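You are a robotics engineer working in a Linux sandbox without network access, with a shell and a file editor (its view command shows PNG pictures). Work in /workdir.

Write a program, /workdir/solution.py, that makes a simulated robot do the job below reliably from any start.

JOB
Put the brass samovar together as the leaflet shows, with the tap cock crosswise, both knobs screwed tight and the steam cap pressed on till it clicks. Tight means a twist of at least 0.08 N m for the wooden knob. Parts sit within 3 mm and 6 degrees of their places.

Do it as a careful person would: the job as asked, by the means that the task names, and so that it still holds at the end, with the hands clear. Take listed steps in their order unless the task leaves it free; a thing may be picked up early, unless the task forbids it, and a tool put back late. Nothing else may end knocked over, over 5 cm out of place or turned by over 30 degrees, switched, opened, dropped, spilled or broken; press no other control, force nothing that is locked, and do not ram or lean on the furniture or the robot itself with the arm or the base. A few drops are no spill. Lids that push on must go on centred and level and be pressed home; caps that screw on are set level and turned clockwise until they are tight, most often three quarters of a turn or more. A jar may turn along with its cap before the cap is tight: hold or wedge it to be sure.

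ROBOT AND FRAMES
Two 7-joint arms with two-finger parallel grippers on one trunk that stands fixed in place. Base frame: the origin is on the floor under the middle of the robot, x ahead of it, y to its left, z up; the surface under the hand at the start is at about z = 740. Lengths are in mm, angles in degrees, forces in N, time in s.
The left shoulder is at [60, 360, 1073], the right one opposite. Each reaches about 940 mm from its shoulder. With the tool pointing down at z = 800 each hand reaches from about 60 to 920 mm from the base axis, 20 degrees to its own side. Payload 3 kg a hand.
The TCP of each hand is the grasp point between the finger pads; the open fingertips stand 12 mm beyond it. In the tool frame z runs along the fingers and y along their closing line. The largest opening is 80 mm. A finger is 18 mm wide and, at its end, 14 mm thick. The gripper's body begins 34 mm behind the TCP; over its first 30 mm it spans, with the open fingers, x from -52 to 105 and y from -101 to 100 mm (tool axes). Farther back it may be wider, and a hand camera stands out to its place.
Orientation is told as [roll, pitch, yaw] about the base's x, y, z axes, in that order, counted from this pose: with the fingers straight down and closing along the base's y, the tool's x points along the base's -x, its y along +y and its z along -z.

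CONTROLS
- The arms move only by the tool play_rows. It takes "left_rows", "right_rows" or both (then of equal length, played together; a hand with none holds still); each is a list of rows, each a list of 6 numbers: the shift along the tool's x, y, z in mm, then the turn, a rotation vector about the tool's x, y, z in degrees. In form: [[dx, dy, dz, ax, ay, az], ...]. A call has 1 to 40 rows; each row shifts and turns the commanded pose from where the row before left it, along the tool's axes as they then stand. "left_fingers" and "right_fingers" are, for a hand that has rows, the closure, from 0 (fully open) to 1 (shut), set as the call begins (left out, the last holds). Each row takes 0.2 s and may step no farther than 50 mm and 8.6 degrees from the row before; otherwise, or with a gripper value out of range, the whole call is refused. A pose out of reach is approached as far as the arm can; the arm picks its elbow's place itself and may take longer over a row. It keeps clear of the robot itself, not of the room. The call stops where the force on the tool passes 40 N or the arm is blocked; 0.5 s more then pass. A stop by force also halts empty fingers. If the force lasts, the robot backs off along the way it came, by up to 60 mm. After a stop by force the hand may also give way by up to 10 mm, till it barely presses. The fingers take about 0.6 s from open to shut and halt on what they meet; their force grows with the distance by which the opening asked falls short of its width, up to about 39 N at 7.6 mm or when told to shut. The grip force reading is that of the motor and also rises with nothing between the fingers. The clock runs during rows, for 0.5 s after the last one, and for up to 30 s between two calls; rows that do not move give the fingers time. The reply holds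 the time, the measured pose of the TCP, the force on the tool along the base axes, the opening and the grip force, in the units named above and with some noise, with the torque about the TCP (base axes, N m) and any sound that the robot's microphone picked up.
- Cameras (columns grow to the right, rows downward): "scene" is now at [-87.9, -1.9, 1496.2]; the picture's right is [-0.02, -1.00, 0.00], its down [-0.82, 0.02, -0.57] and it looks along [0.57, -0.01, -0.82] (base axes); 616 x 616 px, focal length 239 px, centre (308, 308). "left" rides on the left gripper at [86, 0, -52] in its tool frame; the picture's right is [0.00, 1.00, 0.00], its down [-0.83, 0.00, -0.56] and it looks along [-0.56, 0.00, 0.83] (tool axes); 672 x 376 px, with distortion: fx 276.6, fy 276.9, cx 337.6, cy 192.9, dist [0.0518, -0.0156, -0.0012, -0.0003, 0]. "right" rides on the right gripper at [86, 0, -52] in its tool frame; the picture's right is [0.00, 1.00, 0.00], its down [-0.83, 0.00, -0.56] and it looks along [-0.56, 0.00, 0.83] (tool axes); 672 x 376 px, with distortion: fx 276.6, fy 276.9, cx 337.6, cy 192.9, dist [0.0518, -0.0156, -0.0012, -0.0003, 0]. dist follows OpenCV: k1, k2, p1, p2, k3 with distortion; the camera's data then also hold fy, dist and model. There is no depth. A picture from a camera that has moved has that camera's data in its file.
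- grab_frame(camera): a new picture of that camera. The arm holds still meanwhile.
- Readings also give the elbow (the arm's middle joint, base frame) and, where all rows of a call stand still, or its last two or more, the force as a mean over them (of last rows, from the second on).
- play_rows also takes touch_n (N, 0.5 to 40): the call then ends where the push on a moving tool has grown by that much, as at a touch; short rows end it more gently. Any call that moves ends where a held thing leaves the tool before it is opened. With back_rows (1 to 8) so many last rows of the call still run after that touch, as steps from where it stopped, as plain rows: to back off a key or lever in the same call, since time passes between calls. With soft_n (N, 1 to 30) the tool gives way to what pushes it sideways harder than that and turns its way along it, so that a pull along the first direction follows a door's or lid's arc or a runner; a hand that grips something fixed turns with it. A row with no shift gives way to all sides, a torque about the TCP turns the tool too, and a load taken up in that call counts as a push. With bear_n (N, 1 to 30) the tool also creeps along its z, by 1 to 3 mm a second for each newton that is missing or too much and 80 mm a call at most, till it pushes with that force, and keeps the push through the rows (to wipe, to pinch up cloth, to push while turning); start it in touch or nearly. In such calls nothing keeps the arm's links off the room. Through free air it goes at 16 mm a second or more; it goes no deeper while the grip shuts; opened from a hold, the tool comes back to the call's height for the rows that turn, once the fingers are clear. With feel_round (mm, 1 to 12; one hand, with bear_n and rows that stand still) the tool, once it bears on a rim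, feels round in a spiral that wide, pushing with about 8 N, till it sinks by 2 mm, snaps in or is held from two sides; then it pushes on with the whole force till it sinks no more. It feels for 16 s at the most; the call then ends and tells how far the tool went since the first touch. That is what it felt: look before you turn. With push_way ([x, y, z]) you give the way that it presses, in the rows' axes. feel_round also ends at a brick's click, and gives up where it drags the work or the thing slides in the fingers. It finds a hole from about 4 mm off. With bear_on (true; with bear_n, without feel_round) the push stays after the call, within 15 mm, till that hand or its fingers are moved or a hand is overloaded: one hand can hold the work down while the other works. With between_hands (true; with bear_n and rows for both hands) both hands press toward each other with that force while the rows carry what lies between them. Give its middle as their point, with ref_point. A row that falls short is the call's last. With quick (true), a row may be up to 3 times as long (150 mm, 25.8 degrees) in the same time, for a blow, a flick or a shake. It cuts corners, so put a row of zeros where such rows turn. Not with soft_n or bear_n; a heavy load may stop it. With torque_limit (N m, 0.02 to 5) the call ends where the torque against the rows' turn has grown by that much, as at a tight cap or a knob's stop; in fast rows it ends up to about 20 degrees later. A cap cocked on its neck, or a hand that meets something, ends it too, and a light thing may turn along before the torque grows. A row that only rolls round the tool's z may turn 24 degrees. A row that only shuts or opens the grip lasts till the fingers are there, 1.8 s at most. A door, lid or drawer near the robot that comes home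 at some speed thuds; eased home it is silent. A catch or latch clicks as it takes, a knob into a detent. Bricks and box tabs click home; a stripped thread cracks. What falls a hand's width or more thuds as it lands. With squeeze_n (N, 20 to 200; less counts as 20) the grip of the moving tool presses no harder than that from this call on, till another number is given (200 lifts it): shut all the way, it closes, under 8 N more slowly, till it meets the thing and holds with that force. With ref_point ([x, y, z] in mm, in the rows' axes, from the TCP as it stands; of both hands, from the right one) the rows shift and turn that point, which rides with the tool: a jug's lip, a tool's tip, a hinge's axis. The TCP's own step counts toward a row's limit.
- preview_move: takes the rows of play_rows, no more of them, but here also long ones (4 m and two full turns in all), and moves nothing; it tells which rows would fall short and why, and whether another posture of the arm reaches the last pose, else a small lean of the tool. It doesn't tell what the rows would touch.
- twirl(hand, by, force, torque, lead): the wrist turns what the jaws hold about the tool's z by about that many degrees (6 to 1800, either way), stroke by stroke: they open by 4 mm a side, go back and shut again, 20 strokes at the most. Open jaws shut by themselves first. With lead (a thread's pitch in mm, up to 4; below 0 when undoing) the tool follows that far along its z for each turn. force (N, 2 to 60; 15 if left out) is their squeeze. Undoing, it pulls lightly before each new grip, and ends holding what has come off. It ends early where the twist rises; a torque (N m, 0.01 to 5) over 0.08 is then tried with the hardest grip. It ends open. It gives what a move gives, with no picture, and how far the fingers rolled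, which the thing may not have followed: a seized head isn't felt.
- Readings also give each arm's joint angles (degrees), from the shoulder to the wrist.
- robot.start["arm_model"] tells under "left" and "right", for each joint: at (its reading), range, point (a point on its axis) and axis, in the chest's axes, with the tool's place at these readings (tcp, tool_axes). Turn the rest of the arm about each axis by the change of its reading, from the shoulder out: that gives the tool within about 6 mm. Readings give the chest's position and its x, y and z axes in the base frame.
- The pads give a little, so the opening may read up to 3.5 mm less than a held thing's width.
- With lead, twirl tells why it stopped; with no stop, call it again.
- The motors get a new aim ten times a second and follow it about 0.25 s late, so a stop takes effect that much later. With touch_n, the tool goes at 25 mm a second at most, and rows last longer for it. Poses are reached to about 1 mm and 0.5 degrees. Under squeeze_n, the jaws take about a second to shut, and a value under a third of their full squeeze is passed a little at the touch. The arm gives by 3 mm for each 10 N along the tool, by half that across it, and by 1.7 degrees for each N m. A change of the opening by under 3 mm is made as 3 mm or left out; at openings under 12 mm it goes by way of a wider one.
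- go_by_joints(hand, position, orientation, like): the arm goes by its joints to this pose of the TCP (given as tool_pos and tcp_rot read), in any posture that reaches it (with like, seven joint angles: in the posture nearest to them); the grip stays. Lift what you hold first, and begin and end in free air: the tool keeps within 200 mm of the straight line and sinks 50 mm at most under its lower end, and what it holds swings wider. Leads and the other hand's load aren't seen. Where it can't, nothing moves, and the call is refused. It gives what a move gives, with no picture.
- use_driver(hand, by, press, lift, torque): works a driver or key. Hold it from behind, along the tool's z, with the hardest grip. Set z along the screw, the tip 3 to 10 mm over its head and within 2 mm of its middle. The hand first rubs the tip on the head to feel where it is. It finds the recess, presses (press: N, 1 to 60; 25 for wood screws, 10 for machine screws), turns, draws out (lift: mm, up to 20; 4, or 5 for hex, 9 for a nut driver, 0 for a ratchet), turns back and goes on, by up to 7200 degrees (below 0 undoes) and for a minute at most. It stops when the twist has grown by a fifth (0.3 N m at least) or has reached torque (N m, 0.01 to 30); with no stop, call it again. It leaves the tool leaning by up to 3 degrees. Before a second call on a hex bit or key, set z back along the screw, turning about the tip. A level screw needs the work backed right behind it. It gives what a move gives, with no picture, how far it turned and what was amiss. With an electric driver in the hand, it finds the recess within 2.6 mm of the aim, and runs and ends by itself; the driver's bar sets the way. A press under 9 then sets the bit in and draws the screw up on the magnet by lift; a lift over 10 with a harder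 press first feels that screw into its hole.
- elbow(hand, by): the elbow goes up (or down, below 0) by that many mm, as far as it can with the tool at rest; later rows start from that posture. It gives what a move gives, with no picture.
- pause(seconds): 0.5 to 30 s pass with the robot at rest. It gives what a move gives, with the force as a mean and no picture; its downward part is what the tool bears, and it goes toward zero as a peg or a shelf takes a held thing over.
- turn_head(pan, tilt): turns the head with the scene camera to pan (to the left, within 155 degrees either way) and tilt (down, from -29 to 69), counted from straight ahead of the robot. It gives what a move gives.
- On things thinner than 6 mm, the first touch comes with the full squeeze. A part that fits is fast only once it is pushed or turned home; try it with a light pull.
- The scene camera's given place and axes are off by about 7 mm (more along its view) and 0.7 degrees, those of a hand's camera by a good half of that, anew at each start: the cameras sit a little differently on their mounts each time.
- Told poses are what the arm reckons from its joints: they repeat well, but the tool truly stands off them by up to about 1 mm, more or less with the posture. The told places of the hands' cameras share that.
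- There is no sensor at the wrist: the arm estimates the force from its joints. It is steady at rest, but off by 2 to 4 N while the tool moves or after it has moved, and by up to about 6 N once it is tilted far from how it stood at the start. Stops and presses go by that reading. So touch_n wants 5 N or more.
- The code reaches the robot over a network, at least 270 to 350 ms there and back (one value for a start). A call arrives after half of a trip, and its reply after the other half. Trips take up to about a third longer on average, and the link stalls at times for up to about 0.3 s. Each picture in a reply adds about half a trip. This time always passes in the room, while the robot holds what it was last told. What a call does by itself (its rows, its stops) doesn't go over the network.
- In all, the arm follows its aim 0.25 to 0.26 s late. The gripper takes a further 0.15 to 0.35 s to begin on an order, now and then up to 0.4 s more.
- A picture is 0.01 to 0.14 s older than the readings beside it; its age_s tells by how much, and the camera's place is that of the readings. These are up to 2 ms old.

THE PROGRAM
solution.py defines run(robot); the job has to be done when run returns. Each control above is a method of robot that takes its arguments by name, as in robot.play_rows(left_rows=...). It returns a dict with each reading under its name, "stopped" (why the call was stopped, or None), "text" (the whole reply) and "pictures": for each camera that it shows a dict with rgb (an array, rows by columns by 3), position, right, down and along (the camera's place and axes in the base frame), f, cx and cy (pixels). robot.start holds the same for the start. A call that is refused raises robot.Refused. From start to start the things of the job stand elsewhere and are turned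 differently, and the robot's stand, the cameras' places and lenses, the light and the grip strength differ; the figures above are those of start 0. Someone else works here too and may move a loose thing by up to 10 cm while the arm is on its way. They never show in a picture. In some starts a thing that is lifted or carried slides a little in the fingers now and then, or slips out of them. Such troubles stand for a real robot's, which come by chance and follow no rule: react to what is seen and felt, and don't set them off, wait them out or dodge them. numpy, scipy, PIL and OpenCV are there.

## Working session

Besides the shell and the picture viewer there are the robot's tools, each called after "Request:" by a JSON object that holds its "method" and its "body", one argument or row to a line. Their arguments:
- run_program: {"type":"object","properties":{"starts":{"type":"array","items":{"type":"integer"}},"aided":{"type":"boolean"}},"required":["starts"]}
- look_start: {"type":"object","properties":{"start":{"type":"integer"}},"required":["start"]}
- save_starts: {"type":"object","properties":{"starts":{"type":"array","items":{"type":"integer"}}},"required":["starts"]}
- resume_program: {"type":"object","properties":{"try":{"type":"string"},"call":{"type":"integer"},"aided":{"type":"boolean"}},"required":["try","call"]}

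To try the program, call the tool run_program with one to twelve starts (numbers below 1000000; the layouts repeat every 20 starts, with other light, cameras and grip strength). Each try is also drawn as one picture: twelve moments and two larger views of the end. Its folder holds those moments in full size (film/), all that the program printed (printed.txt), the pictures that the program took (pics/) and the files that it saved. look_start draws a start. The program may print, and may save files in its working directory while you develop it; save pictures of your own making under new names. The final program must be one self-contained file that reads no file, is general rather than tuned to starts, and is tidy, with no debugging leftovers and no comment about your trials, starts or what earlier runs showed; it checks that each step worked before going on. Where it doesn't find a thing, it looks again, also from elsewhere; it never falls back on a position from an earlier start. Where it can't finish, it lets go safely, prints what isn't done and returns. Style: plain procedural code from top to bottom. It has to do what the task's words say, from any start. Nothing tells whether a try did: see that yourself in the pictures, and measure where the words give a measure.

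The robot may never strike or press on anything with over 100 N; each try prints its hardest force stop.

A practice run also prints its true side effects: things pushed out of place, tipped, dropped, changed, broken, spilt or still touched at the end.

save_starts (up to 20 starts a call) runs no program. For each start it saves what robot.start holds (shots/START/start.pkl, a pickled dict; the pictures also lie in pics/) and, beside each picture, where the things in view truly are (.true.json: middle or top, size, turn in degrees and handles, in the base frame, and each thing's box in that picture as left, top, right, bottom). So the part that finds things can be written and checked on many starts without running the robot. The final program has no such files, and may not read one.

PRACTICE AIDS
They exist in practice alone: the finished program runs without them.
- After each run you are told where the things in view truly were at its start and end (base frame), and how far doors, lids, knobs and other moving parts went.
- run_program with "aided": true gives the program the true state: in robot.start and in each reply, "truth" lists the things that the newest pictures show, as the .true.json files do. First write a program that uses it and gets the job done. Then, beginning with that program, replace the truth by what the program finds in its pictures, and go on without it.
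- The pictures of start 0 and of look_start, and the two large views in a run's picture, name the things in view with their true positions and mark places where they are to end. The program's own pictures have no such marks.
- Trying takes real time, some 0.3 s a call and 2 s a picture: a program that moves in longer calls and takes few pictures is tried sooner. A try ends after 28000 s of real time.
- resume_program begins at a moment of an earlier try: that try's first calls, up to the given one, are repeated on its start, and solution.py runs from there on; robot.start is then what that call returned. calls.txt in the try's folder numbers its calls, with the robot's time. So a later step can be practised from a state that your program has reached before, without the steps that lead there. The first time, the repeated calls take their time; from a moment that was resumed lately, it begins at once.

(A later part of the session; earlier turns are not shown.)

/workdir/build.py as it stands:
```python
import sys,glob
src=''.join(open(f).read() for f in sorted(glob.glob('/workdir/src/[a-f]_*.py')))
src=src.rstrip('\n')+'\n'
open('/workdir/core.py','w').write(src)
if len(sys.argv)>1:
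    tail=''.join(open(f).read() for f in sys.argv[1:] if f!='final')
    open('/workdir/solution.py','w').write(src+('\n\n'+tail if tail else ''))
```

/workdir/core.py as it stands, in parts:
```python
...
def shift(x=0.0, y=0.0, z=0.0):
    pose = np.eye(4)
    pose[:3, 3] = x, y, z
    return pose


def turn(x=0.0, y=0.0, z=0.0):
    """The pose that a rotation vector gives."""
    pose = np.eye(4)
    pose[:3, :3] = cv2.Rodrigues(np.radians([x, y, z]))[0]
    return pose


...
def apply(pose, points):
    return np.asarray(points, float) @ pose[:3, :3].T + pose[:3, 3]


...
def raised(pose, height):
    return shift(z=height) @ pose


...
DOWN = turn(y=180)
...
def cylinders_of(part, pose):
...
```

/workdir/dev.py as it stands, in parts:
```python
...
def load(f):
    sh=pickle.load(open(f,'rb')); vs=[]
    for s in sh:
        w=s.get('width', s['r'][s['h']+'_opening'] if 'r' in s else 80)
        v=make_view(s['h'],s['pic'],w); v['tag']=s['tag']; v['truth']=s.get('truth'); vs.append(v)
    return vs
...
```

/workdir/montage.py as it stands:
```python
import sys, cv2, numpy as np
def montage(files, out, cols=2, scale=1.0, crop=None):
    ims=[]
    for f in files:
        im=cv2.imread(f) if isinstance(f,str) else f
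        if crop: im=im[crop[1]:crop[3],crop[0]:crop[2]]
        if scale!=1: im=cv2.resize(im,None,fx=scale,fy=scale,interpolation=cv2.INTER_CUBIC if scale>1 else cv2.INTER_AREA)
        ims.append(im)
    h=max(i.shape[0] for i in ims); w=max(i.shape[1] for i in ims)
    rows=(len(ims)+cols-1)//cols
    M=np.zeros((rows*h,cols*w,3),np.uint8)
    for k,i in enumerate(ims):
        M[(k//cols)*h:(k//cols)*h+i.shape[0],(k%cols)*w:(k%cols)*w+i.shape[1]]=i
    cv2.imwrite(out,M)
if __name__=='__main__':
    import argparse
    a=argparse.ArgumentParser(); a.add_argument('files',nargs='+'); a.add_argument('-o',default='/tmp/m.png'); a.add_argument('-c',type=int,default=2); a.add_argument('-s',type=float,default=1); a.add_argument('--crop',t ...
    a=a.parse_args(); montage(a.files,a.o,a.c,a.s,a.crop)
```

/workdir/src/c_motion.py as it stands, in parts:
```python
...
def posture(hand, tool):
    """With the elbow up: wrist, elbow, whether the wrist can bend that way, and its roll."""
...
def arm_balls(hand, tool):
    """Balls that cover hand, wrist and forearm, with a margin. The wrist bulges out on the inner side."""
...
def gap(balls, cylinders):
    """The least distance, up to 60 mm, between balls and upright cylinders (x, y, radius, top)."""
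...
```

```bash
cd /workdir && python3 build.py && python3 - <<'E'
import pickle
S=pickle.load(open('shots/0/start.pkl','rb')); A=S['arm_model']
for k,v in A.items():
    print(k, v if not isinstance(v,dict) else {a:b for a,b in v.items()})
E
ls runs | tail -30; cat lg.sh
```

```text
left {'at': [-2.12, -14.02, 1.66, 143.82, 0.47, 50.17, -0.91], 'range': [[-164.0, 164.0], [-99.0, 99.0], [-164.0, 164.0], [6.0, 174.0], [-164.0, 164.0], [-33.0, 179.0], [-209.0, 119.0]], 'point': [[60.0, 360.0, 0.0], [60.0, 360.0, 0.0], [-16.5, 357.2, 306.6], [63.5, 357.7, 326.6], [411.3, 362.1, 144.2], [411.3, 362.1, 144.2], [499.4, 363.4, 37.2]], 'axis': [[0.0, 0.0, -1.0], [-0.037, 0.9993, 0.0], [0.2421, 0.009, -0.9702], [-0.0089, 0.9999, 0.007], [-0.7682, -0.0113, 0.6401], [-0.0141, 0.9999, 0.0007], [-0.0006, -0.0007, 1.0]], 'slides': [False, False, False, False, False, False, False], 'tcp': [499.4, 363.5, -62.8], 'tool_axes': [[-1.0, 0.0018, -0.0006], [0.0018, 1.0, 0.0007], [0.0006, 0.0007, -1.0]]}
right {'at': [31.17, -14.54, 9.57, 135.57, 2.82, 58.8, 39.01], 'range': [[-164.0, 164.0], [-99.0, 99.0], [-164.0, 164.0], [6.0, 174.0], [-164.0, 164.0], [-33.0, 179.0], [-209.0, 119.0]], 'point': [[60.0, -360.0, 0.0], [60.0, -360.0, 0.0], [-7.9, -401.1, 305.9], [52.4, -348.6, 326.3], [338.4, -111.9, 197.9], [338.4, -111.9, 197.9], [406.8, -56.5, 91.0]], 'axis': [[0.0, 0.0, 1.0], [-0.5176, 0.8556, 0.0], [-0.2149, -0.13, 0.968], [-0.648, 0.7605, -0.0417], [0.665, 0.5382, -0.5178], [-0.629, 0.7774, 0.0003], [-0.0001, 0.0004, -1.0]], 'slides': [False, False, False, False, False, False, False], 'tcp': [406.8, -56.5, -9.0], 'tool_axes': [[-1.0, 0.0006, 0.0001], [0.0006, 1.0, 0.0004], [-0.0001, 0.0004, -1.0]]}
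027_start168
027_start169
027_start170
027_start171
028_start165
028_start168
028_start170
028_start172
028_start173
028_start174
028_start175
028_start176
028_start177
028_start178
028_start179
028_start183
029_start168
030_start180
030_start181
030_start182
030_start184
030_start185
030_start186
030_start187
030_start188
030_start189
030_start190
030_start191
030_start192
031_start192
#!/bin/bash
# lg.sh RUN from to : compact log between call numbers
awk -v a=$2 -v b=$3 '$2 ~ /^#[0-9]+$/ {n=substr($2,2)+0; if(n>=a&&n<=b)print}' runs/$1/log.txt | sed -E 's/ +/ /g; s/play_ //; s/the force on the tool changed by as much as was asked.*/TOUCH/; s/; the commanded pose.*//' | grep -v -E "check_hold|^ [0-9]+ #[0-9]+ search" | cut -c1-${4:-210}
```

```bash
cd /workdir
cat > t37.py <<'E'
from dev import *
t=shift(825.8,-169.3,768.3); t[:3,:3]=Rotation.from_euler('xyz',[0,-9.9,-31.3],degrees=True).as_matrix(); t=t@DOWN
S=pickle.load(open('shots/0/start.pkl','rb')); A=S['arm_model']['right']
q=[30.3,68.8,-24.9,61.1,20.7,47.7,39.9]
T=np.eye(4); base=shift(0,0,1073)
for p,ax,at,a in zip(A['point'],A['axis'],A['at'],q):
    p,ax=np.array(p,float),np.array(ax,float)
    print(apply(base@T,p),T[:3,:3]@ax)
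    T=T@shift(*p)@turn(*ax*(a-at))@shift(*-p)
print('tcp',apply(base@T,A['tcp']))
w,e,_,_=posture('right',t); print('model wrist',w,'elbow',e,'inward',-np.cross(t[:3,2],t[:3,3]-w)/88)
site=shift(600,-20,794)@turn(z=180)
cyl=np.vstack([cylinders_of('boiler',site),cylinders_of('lid',raised(site,119))])
b=arm_balls('right',t); print([round(gap(x[None],cyl)) for x in b[b[:,3]>10]])
print(cyl)
E
python3 t37.py; grep -E "TROUBLE|ERROR|>rearrange|>fit|>insert|<inspect" runs/030_start192/log.txt | cut -c1-200 | head -70
```

```text
[  60. -360. 1073.] [0. 0. 1.]
[  60. -360. 1073.] [-0.5   0.86  0.  ]
[ 314.38 -211.36 1187.32] [0.8  0.47 0.36]
[ 355.26 -227.72 1117.54] [-0.33  0.86 -0.39]
[ 709.72 -165.13  960.2 ] [ 0.82  0.05 -0.57]
[ 709.72 -165.13  960.2 ] [-0.14  0.98 -0.11]
[ 811.58 -161.12  866.49] [ 0.15 -0.09 -0.99]
tcp [ 826.26 -170.16  767.98]
model wrist [ 714.12 -183.29  963.04] elbow [ 370.6  -276.09 1129.16] inward [-0.35  0.93 -0.14]
[60, 60, 60, 44, 33, 40, 60, 60, 60, 60, 60, 60, -8, 2, 25, 50, 60]
[[ 600.    -20.     78.7   919.  ]
 [ 600.    -20.     23.5   962.  ]
 [ 600.    -20.     19.8   962.1 ]
 [ 509.    -20.     23.96  840.7 ]
 [ 477.5   -20.     11.    847.3 ]
 [ 477.5   -20.      6.5   847.4 ]
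 [ 458.    -20.      9.43  838.96]
 [ 447.    -20.      6.43  831.8 ]
 [ 600.   -128.     23.18  910.3 ]
 [ 600.     88.     23.18  910.3 ]
 [ 600.    -20.     73.2   923.3 ]
 [ 600.    -20.     28.    942.  ]
 [ 600.    -78.      2.6   934.  ]
 [ 600.     38.      2.6   934.  ]
 [ 656.    -20.      4.3   934.  ]
 [ 656.    -20.      1.8   934.1 ]]
   136 #47   >fit grate
   178 #62    >insert left grate <600.3 -20.4 786.0 y-30.0 l0.0>
   180 #63      !TROUBLE the left hand was stopped on its way (stopped in row 6 (left hand): the held thing left the tool; the commanded pose is now the measured one)
   180 #63     !TROUBLE the left hand was stopped on its way (stopped in row 6 (left hand): the held thing left the tool; the commanded pose is now the measured one)
   180 #63    !TROUBLE the left hand was stopped on its way (stopped in row 6 (left hand): the held thing left the tool; the commanded pose is now the measured one)
   180 #63   !TROUBLE the left hand was stopped on its way (stopped in row 6 (left hand): the held thing left the tool; the commanded pose is now the measured one)
   220 #85   >fit grate
   279 #99    >insert left grate <600.3 -20.5 786.0 y0.0 l0.0>
   293 #104   >fit boiler
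   325 #118    >insert left boiler <600.3 -20.4 794.0 y180.0 l0.0>
   328 #119      !TROUBLE the left hand was stopped on its way (stopped in row 8 (left hand): the held thing left the tool; the commanded pose is now the measured one)
   328 #119     !TROUBLE the left hand was stopped on its way (stopped in row 8 (left hand): the held thing left the tool; the commanded pose is now the measured one)
   328 #119    !TROUBLE the left hand was stopped on its way (stopped in row 8 (left hand): the held thing left the tool; the commanded pose is now the measured one)
   328 #119   !TROUBLE the left hand was stopped on its way (stopped in row 8 (left hand): the held thing left the tool; the commanded pose is now the measured one)
   365 #140   >fit boiler
   430 #154    >insert left boiler <600.1 -20.8 794.0 y180.0 l0.0>
   452 #163     <inspect (True True)
   452 #163   >fit cock
   495 #179    >insert_cock right <478.5 -20.4 826.0 y-0.2 l0.0>
   525 #194     <inspect (True True)
   525 #194   >fit lid
   560 #208    >insert right lid <600.6 -20.9 913.0 y-178.1 l0.0>
   588 #218     <inspect (True True)
   588 #218   >fit knob 1
   588 #218    >rearrange knob 1
   609 #225       !TROUBLE the right hand was stopped (stopped in row 11 (right hand): the arm was blocked; the commanded pose is now the measured one)
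   609 #225      !TROUBLE the right hand was stopped (stopped in row 11 (right hand): the arm was blocked; the commanded pose is now the measured one)
   609 #225     !TROUBLE the right hand was stopped (stopped in row 11 (right hand): the arm was blocked; the commanded pose is now the measured one)
   609 #225    !TROUBLE the right hand was stopped (stopped in row 11 (right hand): the arm was blocked; the commanded pose is now the measured one)
   609 #225   !TROUBLE the right hand was stopped (stopped in row 11 (right hand): the arm was blocked; the commanded pose is now the measured one)
   648 #246   >fit knob 1
   648 #246    >rearrange knob 1
   689 #255        !TROUBLE the right hand was stopped (stopped in row 2 (right hand): the arm was blocked (forearm on something outside); the commanded pose is now the measured one)
   689 #255       !TROUBLE the right hand was stopped (stopped in row 2 (right hand): the arm was blocked (forearm on something outside); the commanded pose is now the measured one)
   689 #255      !TROUBLE the right hand was stopped (stopped in row 2 (right hand): the arm was blocked (forearm on something outside); the commanded pose is now the measured one)
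   689 #255     !TROUBLE the right hand was stopped (stopped in row 2 (right hand): the arm was blocked (forearm on something outside); the commanded pose is now the measured one)
   689 #255    !TROUBLE the right hand was stopped (stopped in row 2 (right hand): the arm was blocked (forearm on something outside); the commanded pose is now the measured one)
   689 #255   !TROUBLE the right hand was stopped (stopped in row 2 (right hand): the arm was blocked (forearm on something outside); the commanded pose is now the measured one)
   728 #276   >fit knob 1
   728 #276    >rearrange knob 1
   786 #290    >rearrange knob 1
   905 #336    >insert left knob 1 <599.2 -76.8 924.0 y90.8 l0.0>
  1134 #369     <inspect (True True)
  1134 #369   >fit knob 2
  1134 #369    >rearrange knob 2
  1165 #380        !TROUBLE the right hand does not get to its goal
  1165 #380       !TROUBLE the right hand does not get to its goal
  1165 #380      !TROUBLE the right hand does not get to its goal
  1165 #380     !TROUBLE the right hand does not get to its goal
  1165 #380    !TROUBLE the right hand does not get to its goal
  1165 #380   !TROUBLE the right hand does not get to its goal
  1204 #401   >fit knob 2
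  1204 #401    >rearrange knob 2
  1239 #408       !TROUBLE the right hand was stopped (stopped in row 12 (right hand): the arm was blocked (forearm on something outside); the commanded pose is now the measured one)
  1239 #408      !TROUBLE the right hand was stopped (stopped in row 12 (right hand): the arm was blocked (forearm on something outside); the commanded pose is now the measured one)
  1239 #408     !TROUBLE the right hand was stopped (stopped in row 12 (right hand): the arm was blocked (forearm on something outside); the commanded pose is now the measured one)
  1239 #408    !TROUBLE the right hand was stopped (stopped in row 12 (right hand): the arm was blocked (forearm on something outside); the commanded pose is now the measured one)
  1239 #408   !TROUBLE the right hand was stopped (stopped in row 12 (right hand): the arm was blocked (forearm on something outside); the commanded pose is now the measured one)
  1280 #430   >fit knob 2
  1280 #430    >rearrange knob 2
  1316 #437       !TROUBLE the right hand was stopped (stopped in row 12 (right hand): the arm was blocked (forearm on something outside); the commanded pose is now the measured one)
  1316 #437      !TROUBLE the right hand was stopped (stopped in row 12 (right hand): the arm was blocked (forearm on something outside); the commanded pose is now the measured one)
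  1316 #437     !TROUBLE the right hand was stopped (stopped in row 12 (right hand): the arm was blocked (forearm on something outside); the commanded pose is now the measured one)
  1316 #437    !TROUBLE the right hand was stopped (stopped in row 12 (right hand): the arm was blocked (forearm on something outside); the commanded pose is now the measured one)
  1316 #437   !TROUBLE the right hand was stopped (stopped in row 12 (right hand): the arm was blocked (forearm on something outside); the commanded pose is now the measured one)
  1355 #458   >fit knob 2
  1355 #458    >rearrange knob 2
  1390 #465       !TROUBLE the right hand was stopped (stopped in row 12 (right hand): the arm was blocked; the commanded pose is now the measured one)
  1390 #465      !TROUBLE the right hand was stopped (stopped in row 12 (right hand): the arm was blocked; the commanded pose is now the measured one)
  1390 #465     !TROUBLE the right hand was stopped (stopped in row 12 (right hand): the arm was blocked; the commanded pose is now the measured one)
```

```bash
cd /workdir && cat t5.py; cat t33.py t34.py t35.py t36.py | head -120; ls runs | wc -l; ls runs/030_start188 runs/031_start192
```

```text
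# dry run of the planner
from dev import *
import core,re
mode=sys.argv[3] if len(sys.argv)>3 else ''
rng=np.random.default_rng(1)
def desc(c,p):
    h,g,w,goal=c; T=POSE[p]@g; s=f'{h[0]} t{lean_of(T):.0f} r{posture(h,T)[3]:.0f} g{gap(arm_balls(h,T),obstacles(p)):.0f}'
    if goal is not None: T=goal@g; s+=f'>r{posture(h,T)[3]:.0f} g{gap(arm_balls(h,T),obstacles(p)):.0f}'
    return s
LINK['readings']={'left_opening':20,'right_opening':20}
def rearr(w):
    spot = middle_of(w, POSE[w])
    apart = {part: length((middle_of(part, pose) - spot)[:2]) - size_of(part, pose) for part, pose in loose().items()}
    for p in sorted(apart,key=apart.get):
        c=apart[p]<130 and plan_move(p,hands_for(POSE[p]))
        if c: break
    if not c: out.append(f'[{w} STUCK]'); return False
    if p!=w: out.append(f'[{w} hemmed in]')
    if c[3] is None:
        try: H,take=meeting(c[0],p,c[1])
        except Trouble: out.append(f'[{p} NO MEETING STUCK]'); return False
        h=OTHER[c[0]]; POSE[p]=H; HELD[h]=(p,inverse(take)); cyl=obstacles()
        pl=[(cost+strain(h,place@take,opening_for(GRIPS[kind(p)][1]),cyl,cyl),place) for cost,place in spare_places(p,h,UPRIGHT)]; HELD.clear()
        cost,place=min(pl,key=lambda o:o[0])
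        if cost==np.inf: out.append(f'[{p} NO PLACE STUCK]'); return False
        out.append(f'[{p} stood z{H[2,3]:.0f} {desc(c,p) if 0 else ""}]'); update(p,place)
    else: out.append(f'[{p} aside]'); update(p,c[3])
    return True
base=list(SHAPES['lid'])
for s in range(int(sys.argv[1]),int(sys.argv[2])):
    SHAPES['lid'][:]=base
    vs=load(f'runs/012_start{s}/shots.pkl'); m,kn=pickle.load(open(f'runs/012_start{s}/cal.pkl','rb')); MOUNT.update(m); sv=vs[:8]
    G=truths(v['truth'] for v in vs); POSE.clear(); POSE.update(kn); FITTED.clear()
    for p in ('boiler','teapot','lid'): POSE[p]=G[p]; POSE[p][2,3]=TABLE
    ROOM['top']=table_top(sv); ROOM['inland']=distance_transform_edt(np.pad(ROOM['top'],1))[1:-1,1:-1]; ROOM['clutter']=map_clutter(sv)
    if mode:
        for p,i in (('cock',0),('crown',0),('knob 1',2),('cap',0)): POSE[p]=resting(LYING[kind(p)][i],*middle_of(p,POSE[p])[:2],rng.uniform(0,360))
    t=time.time(); out=[]
    ROOM['site']=choose_site(); S=ROOM['site']; out.append(f"site {S[:2,3].round()} tap {bearing(S[:3,0]):.0f}")
    for p in 2*in_the_way(S):
        if p in in_the_way(S): rearr(p)
    if length(S[:2,3]-POSE['foot'][:2,3])>1:
        c=plan('foot',grips('foot',POSE['foot'],True),spins('foot',S)); out.append('foot '+(desc(c,'foot') if c else 'NONE')); update('foot',S)
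    for p,(sup,off,e,l) in SEATS.items():
        if p=='crown':
            for q in ('lid','cock'):
                if not plan_fitting(q,seat_of(q),HANDS): out.append(q+' TRUEUP NONE')
        for k in range(5):
            c=not lies(p,POSE[p]) and plan_fitting(p,seat_of(p),HANDS)
            if c or not rearr(p): break
        if not c: out.append(p+' NONE'); POSE[p]=seat_of(p); FITTED.add(p); continue
        out.append(p+' '+desc(c,p))
        POSE[p]=c[3] if p not in ('crown','grate','teapot lid') else seat_of(p); FITTED.add(p)
        if sup=='lid':
            SHAPES['lid'] += [piece(shape['colour'], shape['points'] + SEATS[p][1]) for shape in SHAPES[kind(p)]]; del POSE[p]
    if not plan_fitting('cock',seat_of('cock'),HANDS): out.append('cock END NONE')
    print(s,f'{time.time()-t:.0f}s','|'.join(o for o in out if 'site' in o or 'NONE' in o or o[0]=='['),'tight',[o for o in out if re.search(r'g[0-4]\b',o)],flush=True)
# replay inspect's first fit on logged views
from dev import *
for run in sys.argv[1:]:
    M=metas(run)
    i=0
    while i<len(M)-1:
        m=M[i]
        if 'inspect' in m['tag'].split('/')[-1] and M[i+1]['tag']==m['tag']:
            part=m['tag'].split(',')[-1]; sup=SEATS[part][0]
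            if sup=='boiler':
                vs=[view_of(run,M[i]),view_of(run,M[i+1])]
                T=truths([M[i]['truth'],M[i+1]['truth']])
                t=time.time()
                fits=[refine(g,{part:ANY_WAY,sup:freedom_of(sup)},vs,(8,6,4,2.5,2)) for g in guesses(part,False)]
                print(run,i,part,' | '.join(f"{sum(s.values()):.2f} {wrap(bearing(p['boiler'][:3,0])-bearing(T['boiler'][:3,0])):+.1f}" for p,s in fits),f'{time.time()-t:.1f}s')
            i+=2
        else: i+=1
import re,glob
rows=[]
for run in sorted(glob.glob('runs/02[78]_start*')):
    prev=None
    for l in open(run+'/log.txt'):
        m=re.search(r'\. (\w+) ([lr]) .*?<(\S+) (\S+) (\S+) y(\S+) l(\S+)>.* j \[(.*?), (.*?), (.*?)\]',l)
        if not m: continue
        if m.group(1)=='twirl':
            r=re.search(r"rolled': (\S+), 'strokes': (\d+)",l)
            d=(float(m.group(6))-float(prev.group(6))+180)%360-180
            if r and (r.group(1)!='360.0' or abs(d)>3): rows.append(f"{m.group(2)} j{prev.group(10)} rolled {r.group(1)[:-2]}/{r.group(2)} d{d:+.0f}")
        prev=m
print(' | '.join(rows))
from dev import *
run='030_start192'
R,P=pickle.load(open(f'runs/{run}/room.pkl','rb'))
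c=R['clutter']; print(len(c))
s=c[(np.abs(c[:,1]+200)<200)&(c[:,0]>800)]
for y in np.unique(s[:,1])[::2]:
    r=s[s[:,1]==y]; print(int(y),' '.join(f'{a:.0f}:{b:.0f}' for a,b in r[:7,[0,3]]))
for f in glob.glob('shots/12/*/*true.json')+glob.glob('shots/12/*true.json'):
    import json
    for t in json.load(open(f)):
        if 'leaflet' in t['name']: print(t); break
t=tool_at((826.4,-170.4,755),148.2-180,-10)
for tilt in (10,-10):
    t=tool_at((826.4,-170.4,755),148.2-180,tilt); w,e,_,roll=posture('right',t); print(tilt,w,e,roll,gap(arm_balls('right',t),c))
from dev import *
import json
def drawb(f, items, crop, k):
    im=cv2.imread(f); j=json.load(open(f[:-4]+'.json'))
    x0,y0,x1,y1=crop; im=cv2.resize(im[y0:y1,x0:x1],None,fx=k,fy=k,interpolation=cv2.INTER_CUBIC)
    for hand,tool in items:
        b=arm_balls(hand,tool); b=b[b[:,3]>10]
        for n,(x,y,z,r) in enumerate(b):
            d=np.array([x,y,z])-j['position']; zc=d@j['along']
            u=j['cx']+j['f']*(d@j['right'])/zc; v=j['cy']+j['f']*(d@j['down'])/zc
            if n in(0,2,3,7) or n>=12: cv2.circle(im,(int((u-x0)*k),int((v-y0)*k)),int(j['f']*r/np.linalg.norm(d)*k),(0,0,255) if n>=12 else (0,200,0),1)
    return im
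def T(p,r):
    t=shift(*p); t[:3,:3]=Rotation.from_euler('xyz',r,degrees=True).as_matrix(); return t@DOWN
a=drawb('runs/031_start192/pics/266_scene.png',[('right',T([825.8,-169.3,768.3],[0,-9.9,-31.3]))],(200,230,400,400),3)
b=drawb('start0/pics/000_scene.png',[('right',T([406.8,-56.4,1064],[0,0,0])),('left',T([499.5,363.5,1010.2],[0,0,0]))],(60,100,460,355),2)
cv2.imwrite('/tmp/m.png',np.hstack([a,b]))
143
runs/030_start188:
calls.txt
film
film.png
log.txt
meta.pkl
pics
printed.txt
room.pkl
solution.py

runs/031_start192:
calls.txt
film
film.png
pics
printed.txt
solution.py
```

```bash
cd /workdir && cat src/b_vision.py
```

```text
# ---------------------------------------------------------------- pictures

def ramp(values, low, high):
    return np.clip((values - low) / (high - low), 0, 1)


def finger_pieces(width):
    inner = width / 2
    pad = block((-11, 11), (inner - 0.5, inner + 15), (-10, 13))
    stalk = np.vstack([block((-11, 11), (inner + 4, inner + 16), [-7]),
                       block((-15, 15), (inner + 14, inner + 32), [-36])])
    return [piece('finger', points * (1, side, 1)) for points in (pad, stalk) for side in (1, -1)]


def channels(hand, picture):
    """A picture's red, green and blue, balanced by the table, which is the bluest third of a camera's first one."""
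    smooth = cv2.GaussianBlur(picture['rgb'].astype(np.float32), (0, 0), 0.8) + 6
    if hand not in GAINS:
        warmth = cv2.GaussianBlur(smooth[..., 0] / smooth[..., 2], (0, 0), 3)
        GAINS[hand] = np.float32([87, 110, 134]) / np.median(smooth[warmth < np.percentile(warmth, 33)], axis=0)
    return (smooth * GAINS[hand]).transpose(2, 0, 1)


def make_view(hand, picture, width):
    """A picture with its colour features: signed ones for edges, memberships for areas."""
    red, green, blue = channels(hand, picture)
    yellow, ruddy = (red - blue) / (red + blue), (red - green) / (red + green)
    bluish = (yellow < -0.09) & (ruddy < -0.04) & (green < blue)
    level = np.median(green[bluish]) if bluish.mean() > 0.02 else np.median(green)
    tint = np.median(yellow[bluish]) if bluish.mean() > 0.02 else -0.2
    light, warmth = green / level, yellow - tint
    grey = ramp(warmth, 0.08, 0.14) * ramp(yellow, 0.2, 0.14) * ramp(ruddy, -0.08, -0.05)
    wood = ramp(yellow, 0.02, 0.12) * ramp(ruddy / np.maximum(yellow, 0.05), 0.3, 0.42)
    red_part = ramp(ruddy, 0.1, 0.2) * ramp(ruddy / np.maximum(yellow, 0.05), 0.7, 0.9)
    brass = ramp(yellow, 0.1, 0.22) * ramp(ruddy / np.maximum(yellow, 0.05), 0.5, 0.38)
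    darkness = -0.5 * np.sqrt(light * (1 + ruddy))
    axes = np.linalg.svd(np.array([picture['right'], picture['down'], picture['along']], float).T)
    camera = shift(*picture['position'])
    camera[:3, :3] = axes[0] @ axes[2]
    tool = camera @ inverse(CAMERA)
    return {'hand': hand, 'picture': picture, 'camera': camera, 'tool': tool,
            'fingers': [(part, tool) for part in finger_pieces(width)],
            'edges': {'brass': yellow, 'steel': -yellow, 'iron': darkness + warmth / 2, 'hole': darkness,
                      'wood': 1.5 * ruddy, 'copper': 1.5 * ruddy, 'red': ruddy,
                      'china': 0.25 * np.minimum(red, blue) / level},
            'areas': {'brass': brass, 'wood': wood * (1 - red_part), 'copper': wood, 'red': red_part,
                      'iron': ramp(warmth, 0.06, 0.14) * ramp(yellow, 0.2, 0.12) * ramp(light, 0.95, 0.75),
                      'china': np.maximum(grey * ramp(light, 0.5, 0.8), red_part / 2),
                      'table': ramp(warmth, 0.15, 0.08) * ramp(green / blue, 1.02, 0.96)}}


def camera_of(view):
    return view['camera'] @ MOUNT.get(view['hand'], np.eye(4))


def project(view, points, camera=None):
    """Pixel places of points; those that are out of the lens's field land far outside."""
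    picture = view['picture']
    local = apply(inverse(camera_of(view) if camera is None else camera), points)
    depth = np.maximum(local[..., 2], 1.0)
    x, y = local[..., 0] / depth, local[..., 1] / depth
    k1, k2, p1, p2, k3 = picture['dist']
    square = np.minimum(x * x + y * y, 2.6)
    gain = 1 + square * (k1 + square * (k2 + square * k3))
    cross = np.clip(2 * x * y, -3, 3)
    u = x * gain + p1 * cross + p2 * (square + 2 * np.minimum(x * x, 3))
    v = y * gain + p2 * cross + p1 * (square + 2 * np.minimum(y * y, 3))
    pixels = np.stack([picture['f'] * u + picture['cx'], picture['fy'] * v + picture['cy']], -1)
    return np.clip(pixels, -4000, 4000)


def sample(image, pixels):
    """Values of an image at pixel places, 0 outside it."""
    return map_coordinates(image, [pixels[..., 1], pixels[..., 0]], order=1)


def pieces_of(poses):
    return [(shape, pose) for part, pose in poses.items() for shape in SHAPES[kind(part)]]


def cover(view, pieces, margin=0):
    """The pixels that the pieces cover."""
    mask = np.zeros(view['picture']['rgb'].shape[:2], np.uint8)
    for shape, pose in pieces:
        pixels = project(view, apply(pose, shape['points'])).round().astype(np.int32)
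        if np.abs(pixels).max() < 4000:
            cv2.fillConvexPoly(mask, cv2.convexHull(pixels), 1)
    return cv2.dilate(mask, np.ones((2 * margin + 1,) * 2, np.uint8)).astype(np.float32)


def hidden(points, eye, shape, pose):
    """Which points a convex piece hides from the eye."""
    local = apply(inverse(pose), np.vstack([points, eye]))
    heights = local @ shape['faces'][:, :3].T + shape['faces'][:, 3] + 0.8
    start, end = heights[:-1], heights[-1]
    crossing = start / (start - end + 1e-9)
    enter = np.where(start > 0, np.where(end < 0, crossing, 2), 0).max(1)
    return enter < np.where((start <= 0) & (end > 0), crossing, 1).min(1)


def contour(view, shape, pose, spacing):
    """Points along a piece's outline in the part's frame, their pixels and outward normals."""
    pixels = project(view, apply(pose, shape['points']))
    ring = cv2.convexHull(pixels.astype(np.float32), returnPoints=False)[:, 0]
    ring = np.append(ring, ring[0])
    sides = np.diff(pixels[ring], axis=0)
    way = np.append(0, np.cumsum(length(sides)))
    stops = np.linspace(0, way[-1], int(np.clip(way[-1] / spacing, 12, 90)), endpoint=False)
    points = np.stack([np.interp(stops, way, column) for column in shape['points'][ring].T], -1)
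    sides = sides[np.clip(np.searchsorted(way, stops, 'right') - 1, 0, len(sides) - 1)]
    normals = np.c_[sides[:, 1], -sides[:, 0]] / np.maximum(length(sides), 1e-6)[:, None]
    return points, project(view, apply(pose, points)), normals


def in_picture(view, pixels, margin):
    height, width = view['picture']['rgb'].shape[:2]
    return ((pixels > margin) & (pixels < (width - 1 - margin, height - 1 - margin))).all(-1)


# ---------------------------------------------------------------- fitting shapes to edges

def outline(view, part, poses, label):
    """The stretches of a part's outline that can be seen, piece by piece."""
    eye = camera_of(view)[:3, 3]
    near = {name: pose for name, pose in poses.items() if length(pose[:2, 3] - poses[part][:2, 3]) < 300}
    others = pieces_of(near) + view['fingers']
    spots = [project(view, apply(pose, shape['points'])) for shape, pose in others]
    fingers = cover(view, view['fingers'], 2)
    stretches = []
    for shape in SHAPES[kind(part)]:
        if not shape['label'].startswith(label) or (shape['colour'] == 'hole' and lean_of(poses[part]) > 45):
            continue
        points, pixels, normals = contour(view, shape, poses[part], 2.5)
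        seen = in_picture(view, pixels, 5)
        if not seen.any():
            continue
        world = apply(poses[part], points)
        low, high = pixels.min(0) - 3, pixels.max(0) + 3
        alike = []
        for (other, pose), spot in zip(others, spots):
            if (other is shape and pose is poses[part]) or (spot.min(0) > high).any() or (spot.max(0) < low).any():
                continue
            if other['colour'] == shape['colour']:
                alike.append((other, pose))
            if not (shape['colour'] == 'hole' and pose is poses[part]):
                seen &= ~hidden(world, eye, other, pose)
        behind = np.maximum(cover(view, alike), fingers if part in dict(HELD.values()) else 0)
        seen &= sample(behind, pixels + 2.5 * normals) < 0.3
        if seen.any():
            stretches.append((shape['colour'], points[seen], pixels[seen], normals[seen]))
    return stretches


def find_edges(view, stretches, reach):
    """The steepest fall of each piece's colour across its outline: points, edge pixels, normals."""
    steps = np.arange(-reach - 1.5, reach + 1.51, 0.5)
    found = [np.zeros((0, 7))]
    for colour, points, pixels, normals in stretches:
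        profile = sample(view['edges'][colour], pixels[:, None] + steps[:, None] * normals[:, None])
        fall, places = profile[:, :-4] - profile[:, 4:], steps[2:-2]
        best = (fall * (1 - 0.3 * (places / reach) ** 2))[:, 1:-1].argmax(1) + 1
        before, peak, after = (fall[np.arange(len(best)), best + k] for k in (-1, 0, 1))
        offsets = places[best] + 0.25 * (before - after) / np.minimum(before - 2 * peak + after, -1e-6)
        good = (peak > 0.045) & (np.abs(offsets - places[best]) < 0.5) & in_picture(view, pixels, reach + 2)
        found.append(np.c_[points, pixels + offsets[:, None] * normals, normals][good])
    found = np.vstack(found)
    return found[:, :3], found[:, 3:5], found[:, 5:]


def refine(poses, freedom, views, reaches=(6, 4, 2.5, 2), label='', tune=()):
    """Fit poses to the edges in the views, and with tune also those hands' camera mounts.

    freedom gives each fitted part's likely error along and about the base axes (0: fixed).
    Returns the poses and, for each fitted part, the share of its outline that lies on edges.
    """
    poses, first = dict(poses), dict(poses)
    spread = np.array(list(freedom.values()) + [(3, 3, 8, 0.5, 0.5, 0.5)] * len(tune), float)
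    slots = {name: index for index, name in enumerate([*freedom, *tune])}
    mounts = {hand: MOUNT.get(hand, np.eye(4)) for hand in HANDS}

    def unpack(values):
        changes = np.zeros(spread.shape)
        changes[spread > 0] = values[1:] * spread[spread > 0]
        return ({part: nudge(first[part], changes[slots[part]]) for part in freedom},
                {hand: mounts[hand] @ nudge(np.eye(4), changes[slots[hand]]) for hand in tune})

    def misfits(values):
        trial, tuned = unpack(values)
        return [((project(view, apply(trial[part], points),
                          view['camera'] @ tuned.get(view['hand'], mounts[view['hand']])) - pixels)
                 * normals).sum(1) + 0.15 * values[0] for part, view, points, pixels, normals in marks]

    values = np.zeros(1 + np.count_nonzero(spread))
    for reach in reaches:
        marks, counts = [], dict.fromkeys(freedom, 0)
        for part in freedom:
            for view in views:
                stretches = outline(view, part, poses, label)
                counts[part] += sum(len(stretch[1]) for stretch in stretches)
                marks.append((part, view, *find_edges(view, stretches, reach)))
        scale = max(0.4, reach / 5)
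        for _ in range(3):
            errors = np.concatenate(misfits(values))
            slopes = np.array([np.concatenate(misfits(values + step)) - errors
                               for step in np.eye(len(values)) * 0.01]).T / 0.01
            weights = 0.5 / (scale ** 2 + errors ** 2)
            values = values - np.linalg.solve(slopes.T * weights @ slopes + np.eye(len(values)),
                                              slopes.T * weights @ errors + values)
        trial, tuned = unpack(values)
        poses.update(trial)
        MOUNT.update(tuned)
    shares = dict.fromkeys(freedom, 0.0)
    for mark, errors in zip(marks, misfits(values)):
        shares[mark[0]] += np.count_nonzero(np.abs(errors) < 1.2) / (counts[mark[0]] + 8)
    return poses, shares


def contrast(part, poses, views, label):
    """How well the colours fall off across the outline of a part's labelled pieces."""
    falls = [sample(view['edges'][colour], pixels - 1.5 * normals)
             - sample(view['edges'][colour], pixels + 1.5 * normals)
             for view in views for colour, _, pixels, normals in outline(view, part, poses, label)]
    return np.clip(np.concatenate(falls + [np.zeros(8)]), -0.25, 0.25).mean()


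# ---------------------------------------------------------------- finding parts by colour

def free_pixels(view, poses):
    return 1 - cover(view, pieces_of(poses) + view['fingers'], 3)


def match(part, trials, shifts, views, frees, depth):
    """The best of the trial poses and shifts, by the part's colour inside its outline and none outside."""
    best = (0.0, trials[0])
    shapes = [shape for shape in SHAPES[kind(part)] if shape['colour'] not in ('hole', 'steel')]
    for pose in trials:
        total, weight = np.zeros(len(shifts)), np.full(len(shifts), 6.0)
        for view, free in zip(views, frees):
            own = cover(view, [(shape, pose) for shape in shapes])
            for shape in shapes:
                points, pixels, normals = contour(view, shape, pose, 2 * depth)
                keep = sample(own, pixels + 2 * normals) < 0.5
                inward = min(depth, np.ptp(pixels, axis=0).min() / 3)
                pixels = project(view, apply(pose, points[keep])[None] + shifts[:, None])
                inside, outside = pixels - inward * normals[keep], pixels + depth * normals[keep]
                valid = sample(free, inside) * sample(free, outside)
                fits = sample(view['areas'][shape['colour']], inside) * sample(view['areas']['table'], outside)
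                total += (valid * fits).sum(1)
                weight += valid.sum(1)
        index = (total / weight).argmax()
        if total[index] / weight[index] > best[0]:
            best = (total[index] / weight[index], shift(*shifts[index]) @ pose)
    return best


def grid(radius, count):
    return block(np.linspace(-radius, radius, count), np.linspace(-radius, radius, count), [0])


GROUND = np.stack(np.meshgrid(np.arange(240, 1140, 4.0), np.arange(-760, 800, 4.0), [0.0],
                              indexing='ij'), -1)[:, :, 0]


def ground_map(views, frees, colour, height):
    """For each spot of the table, how much the views show a colour at that height, and how many see it."""
    total, weight = 0, 0
    for view, free in zip(views, frees):
        pixels = project(view, GROUND + (0, 0, TABLE + height))
        valid = sample(free, pixels)
        total, weight = total + valid * sample(view['areas'][colour], pixels), weight + valid
    return total / (weight + 0.2), weight


def table_top(views):
    """The spots of the ground grid that lie on the table."""
    share, weight = ground_map(views, [free_pixels(view, {}) for view in views], 'table', 0)
    plain = cv2.morphologyEx((share * weight > 0.6).astype(np.uint8), cv2.MORPH_OPEN, np.ones((7, 7), np.uint8))
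    _, labels, stats, _ = cv2.connectedComponentsWithStats(plain)
    if len(stats) < 2:
        raise Trouble('the table is not to be seen')
    spots = np.argwhere(labels == 1 + stats[1:, cv2.CC_STAT_AREA].argmax())[:, ::-1]
    return cv2.fillConvexPoly(np.zeros_like(plain), cv2.convexHull(spots.astype(np.int32)), 1) > 0


def search(part, rest, views, known, region):
    """Likely poses of a part that rests in some way within a region, with their scores, the best first."""
    colour, height, radius, yaws = BULK[kind(part)]
    if rest is not UPRIGHT:
        height, yaws = rest[2, 3] + rest[2, 2] * height, range(0, 360, 20)
    frees = [free_pixels(view, known) for view in views]
    share = ground_map(views, frees, colour, height)[0]
    heat = (cv2.GaussianBlur(share, (0, 0), radius / 7) - cv2.GaussianBlur(share, (0, 0), radius / 3 + 2)) * region
    found = []
    for _ in range(6):
        x, y, _ = GROUND[np.unravel_index(heat.argmax(), heat.shape)]
        if heat.max() < 0.08:
            break
        heat[length(GROUND - (x, y, 0)) < 1.3 * radius + 10] = 0
        centre = np.array([x, y, TABLE + height])
        order = sorted((length(camera_of(view)[:3, 3] - centre), index) for index, view in enumerate(views)
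                       if sample(frees[index], project(view, centre[None]))[0] > 0.5)
        chosen = [index for _, index in order[:3]]
        some = [views[index] for index in chosen], [frees[index] for index in chosen]
        span = 7 + radius / 3
        rough = [resting(rest, x, y, yaw) for yaw in yaws[::1 if radius < 15 else 4]]
        score, pose = match(part, rough, grid(span, 9), *some, 2 + span / 6)
        if score > max([0.15] + [earlier / 2 for earlier, _ in found]):
            x, y = (pose @ inverse(rest))[:2, 3]
            fine = [resting(rest, x, y, yaw) for yaw in yaws]
            found.append(match(part, fine, grid(span / 4, 5), *some, 2.2))
    return sorted(found, key=lambda option: -option[0])
```

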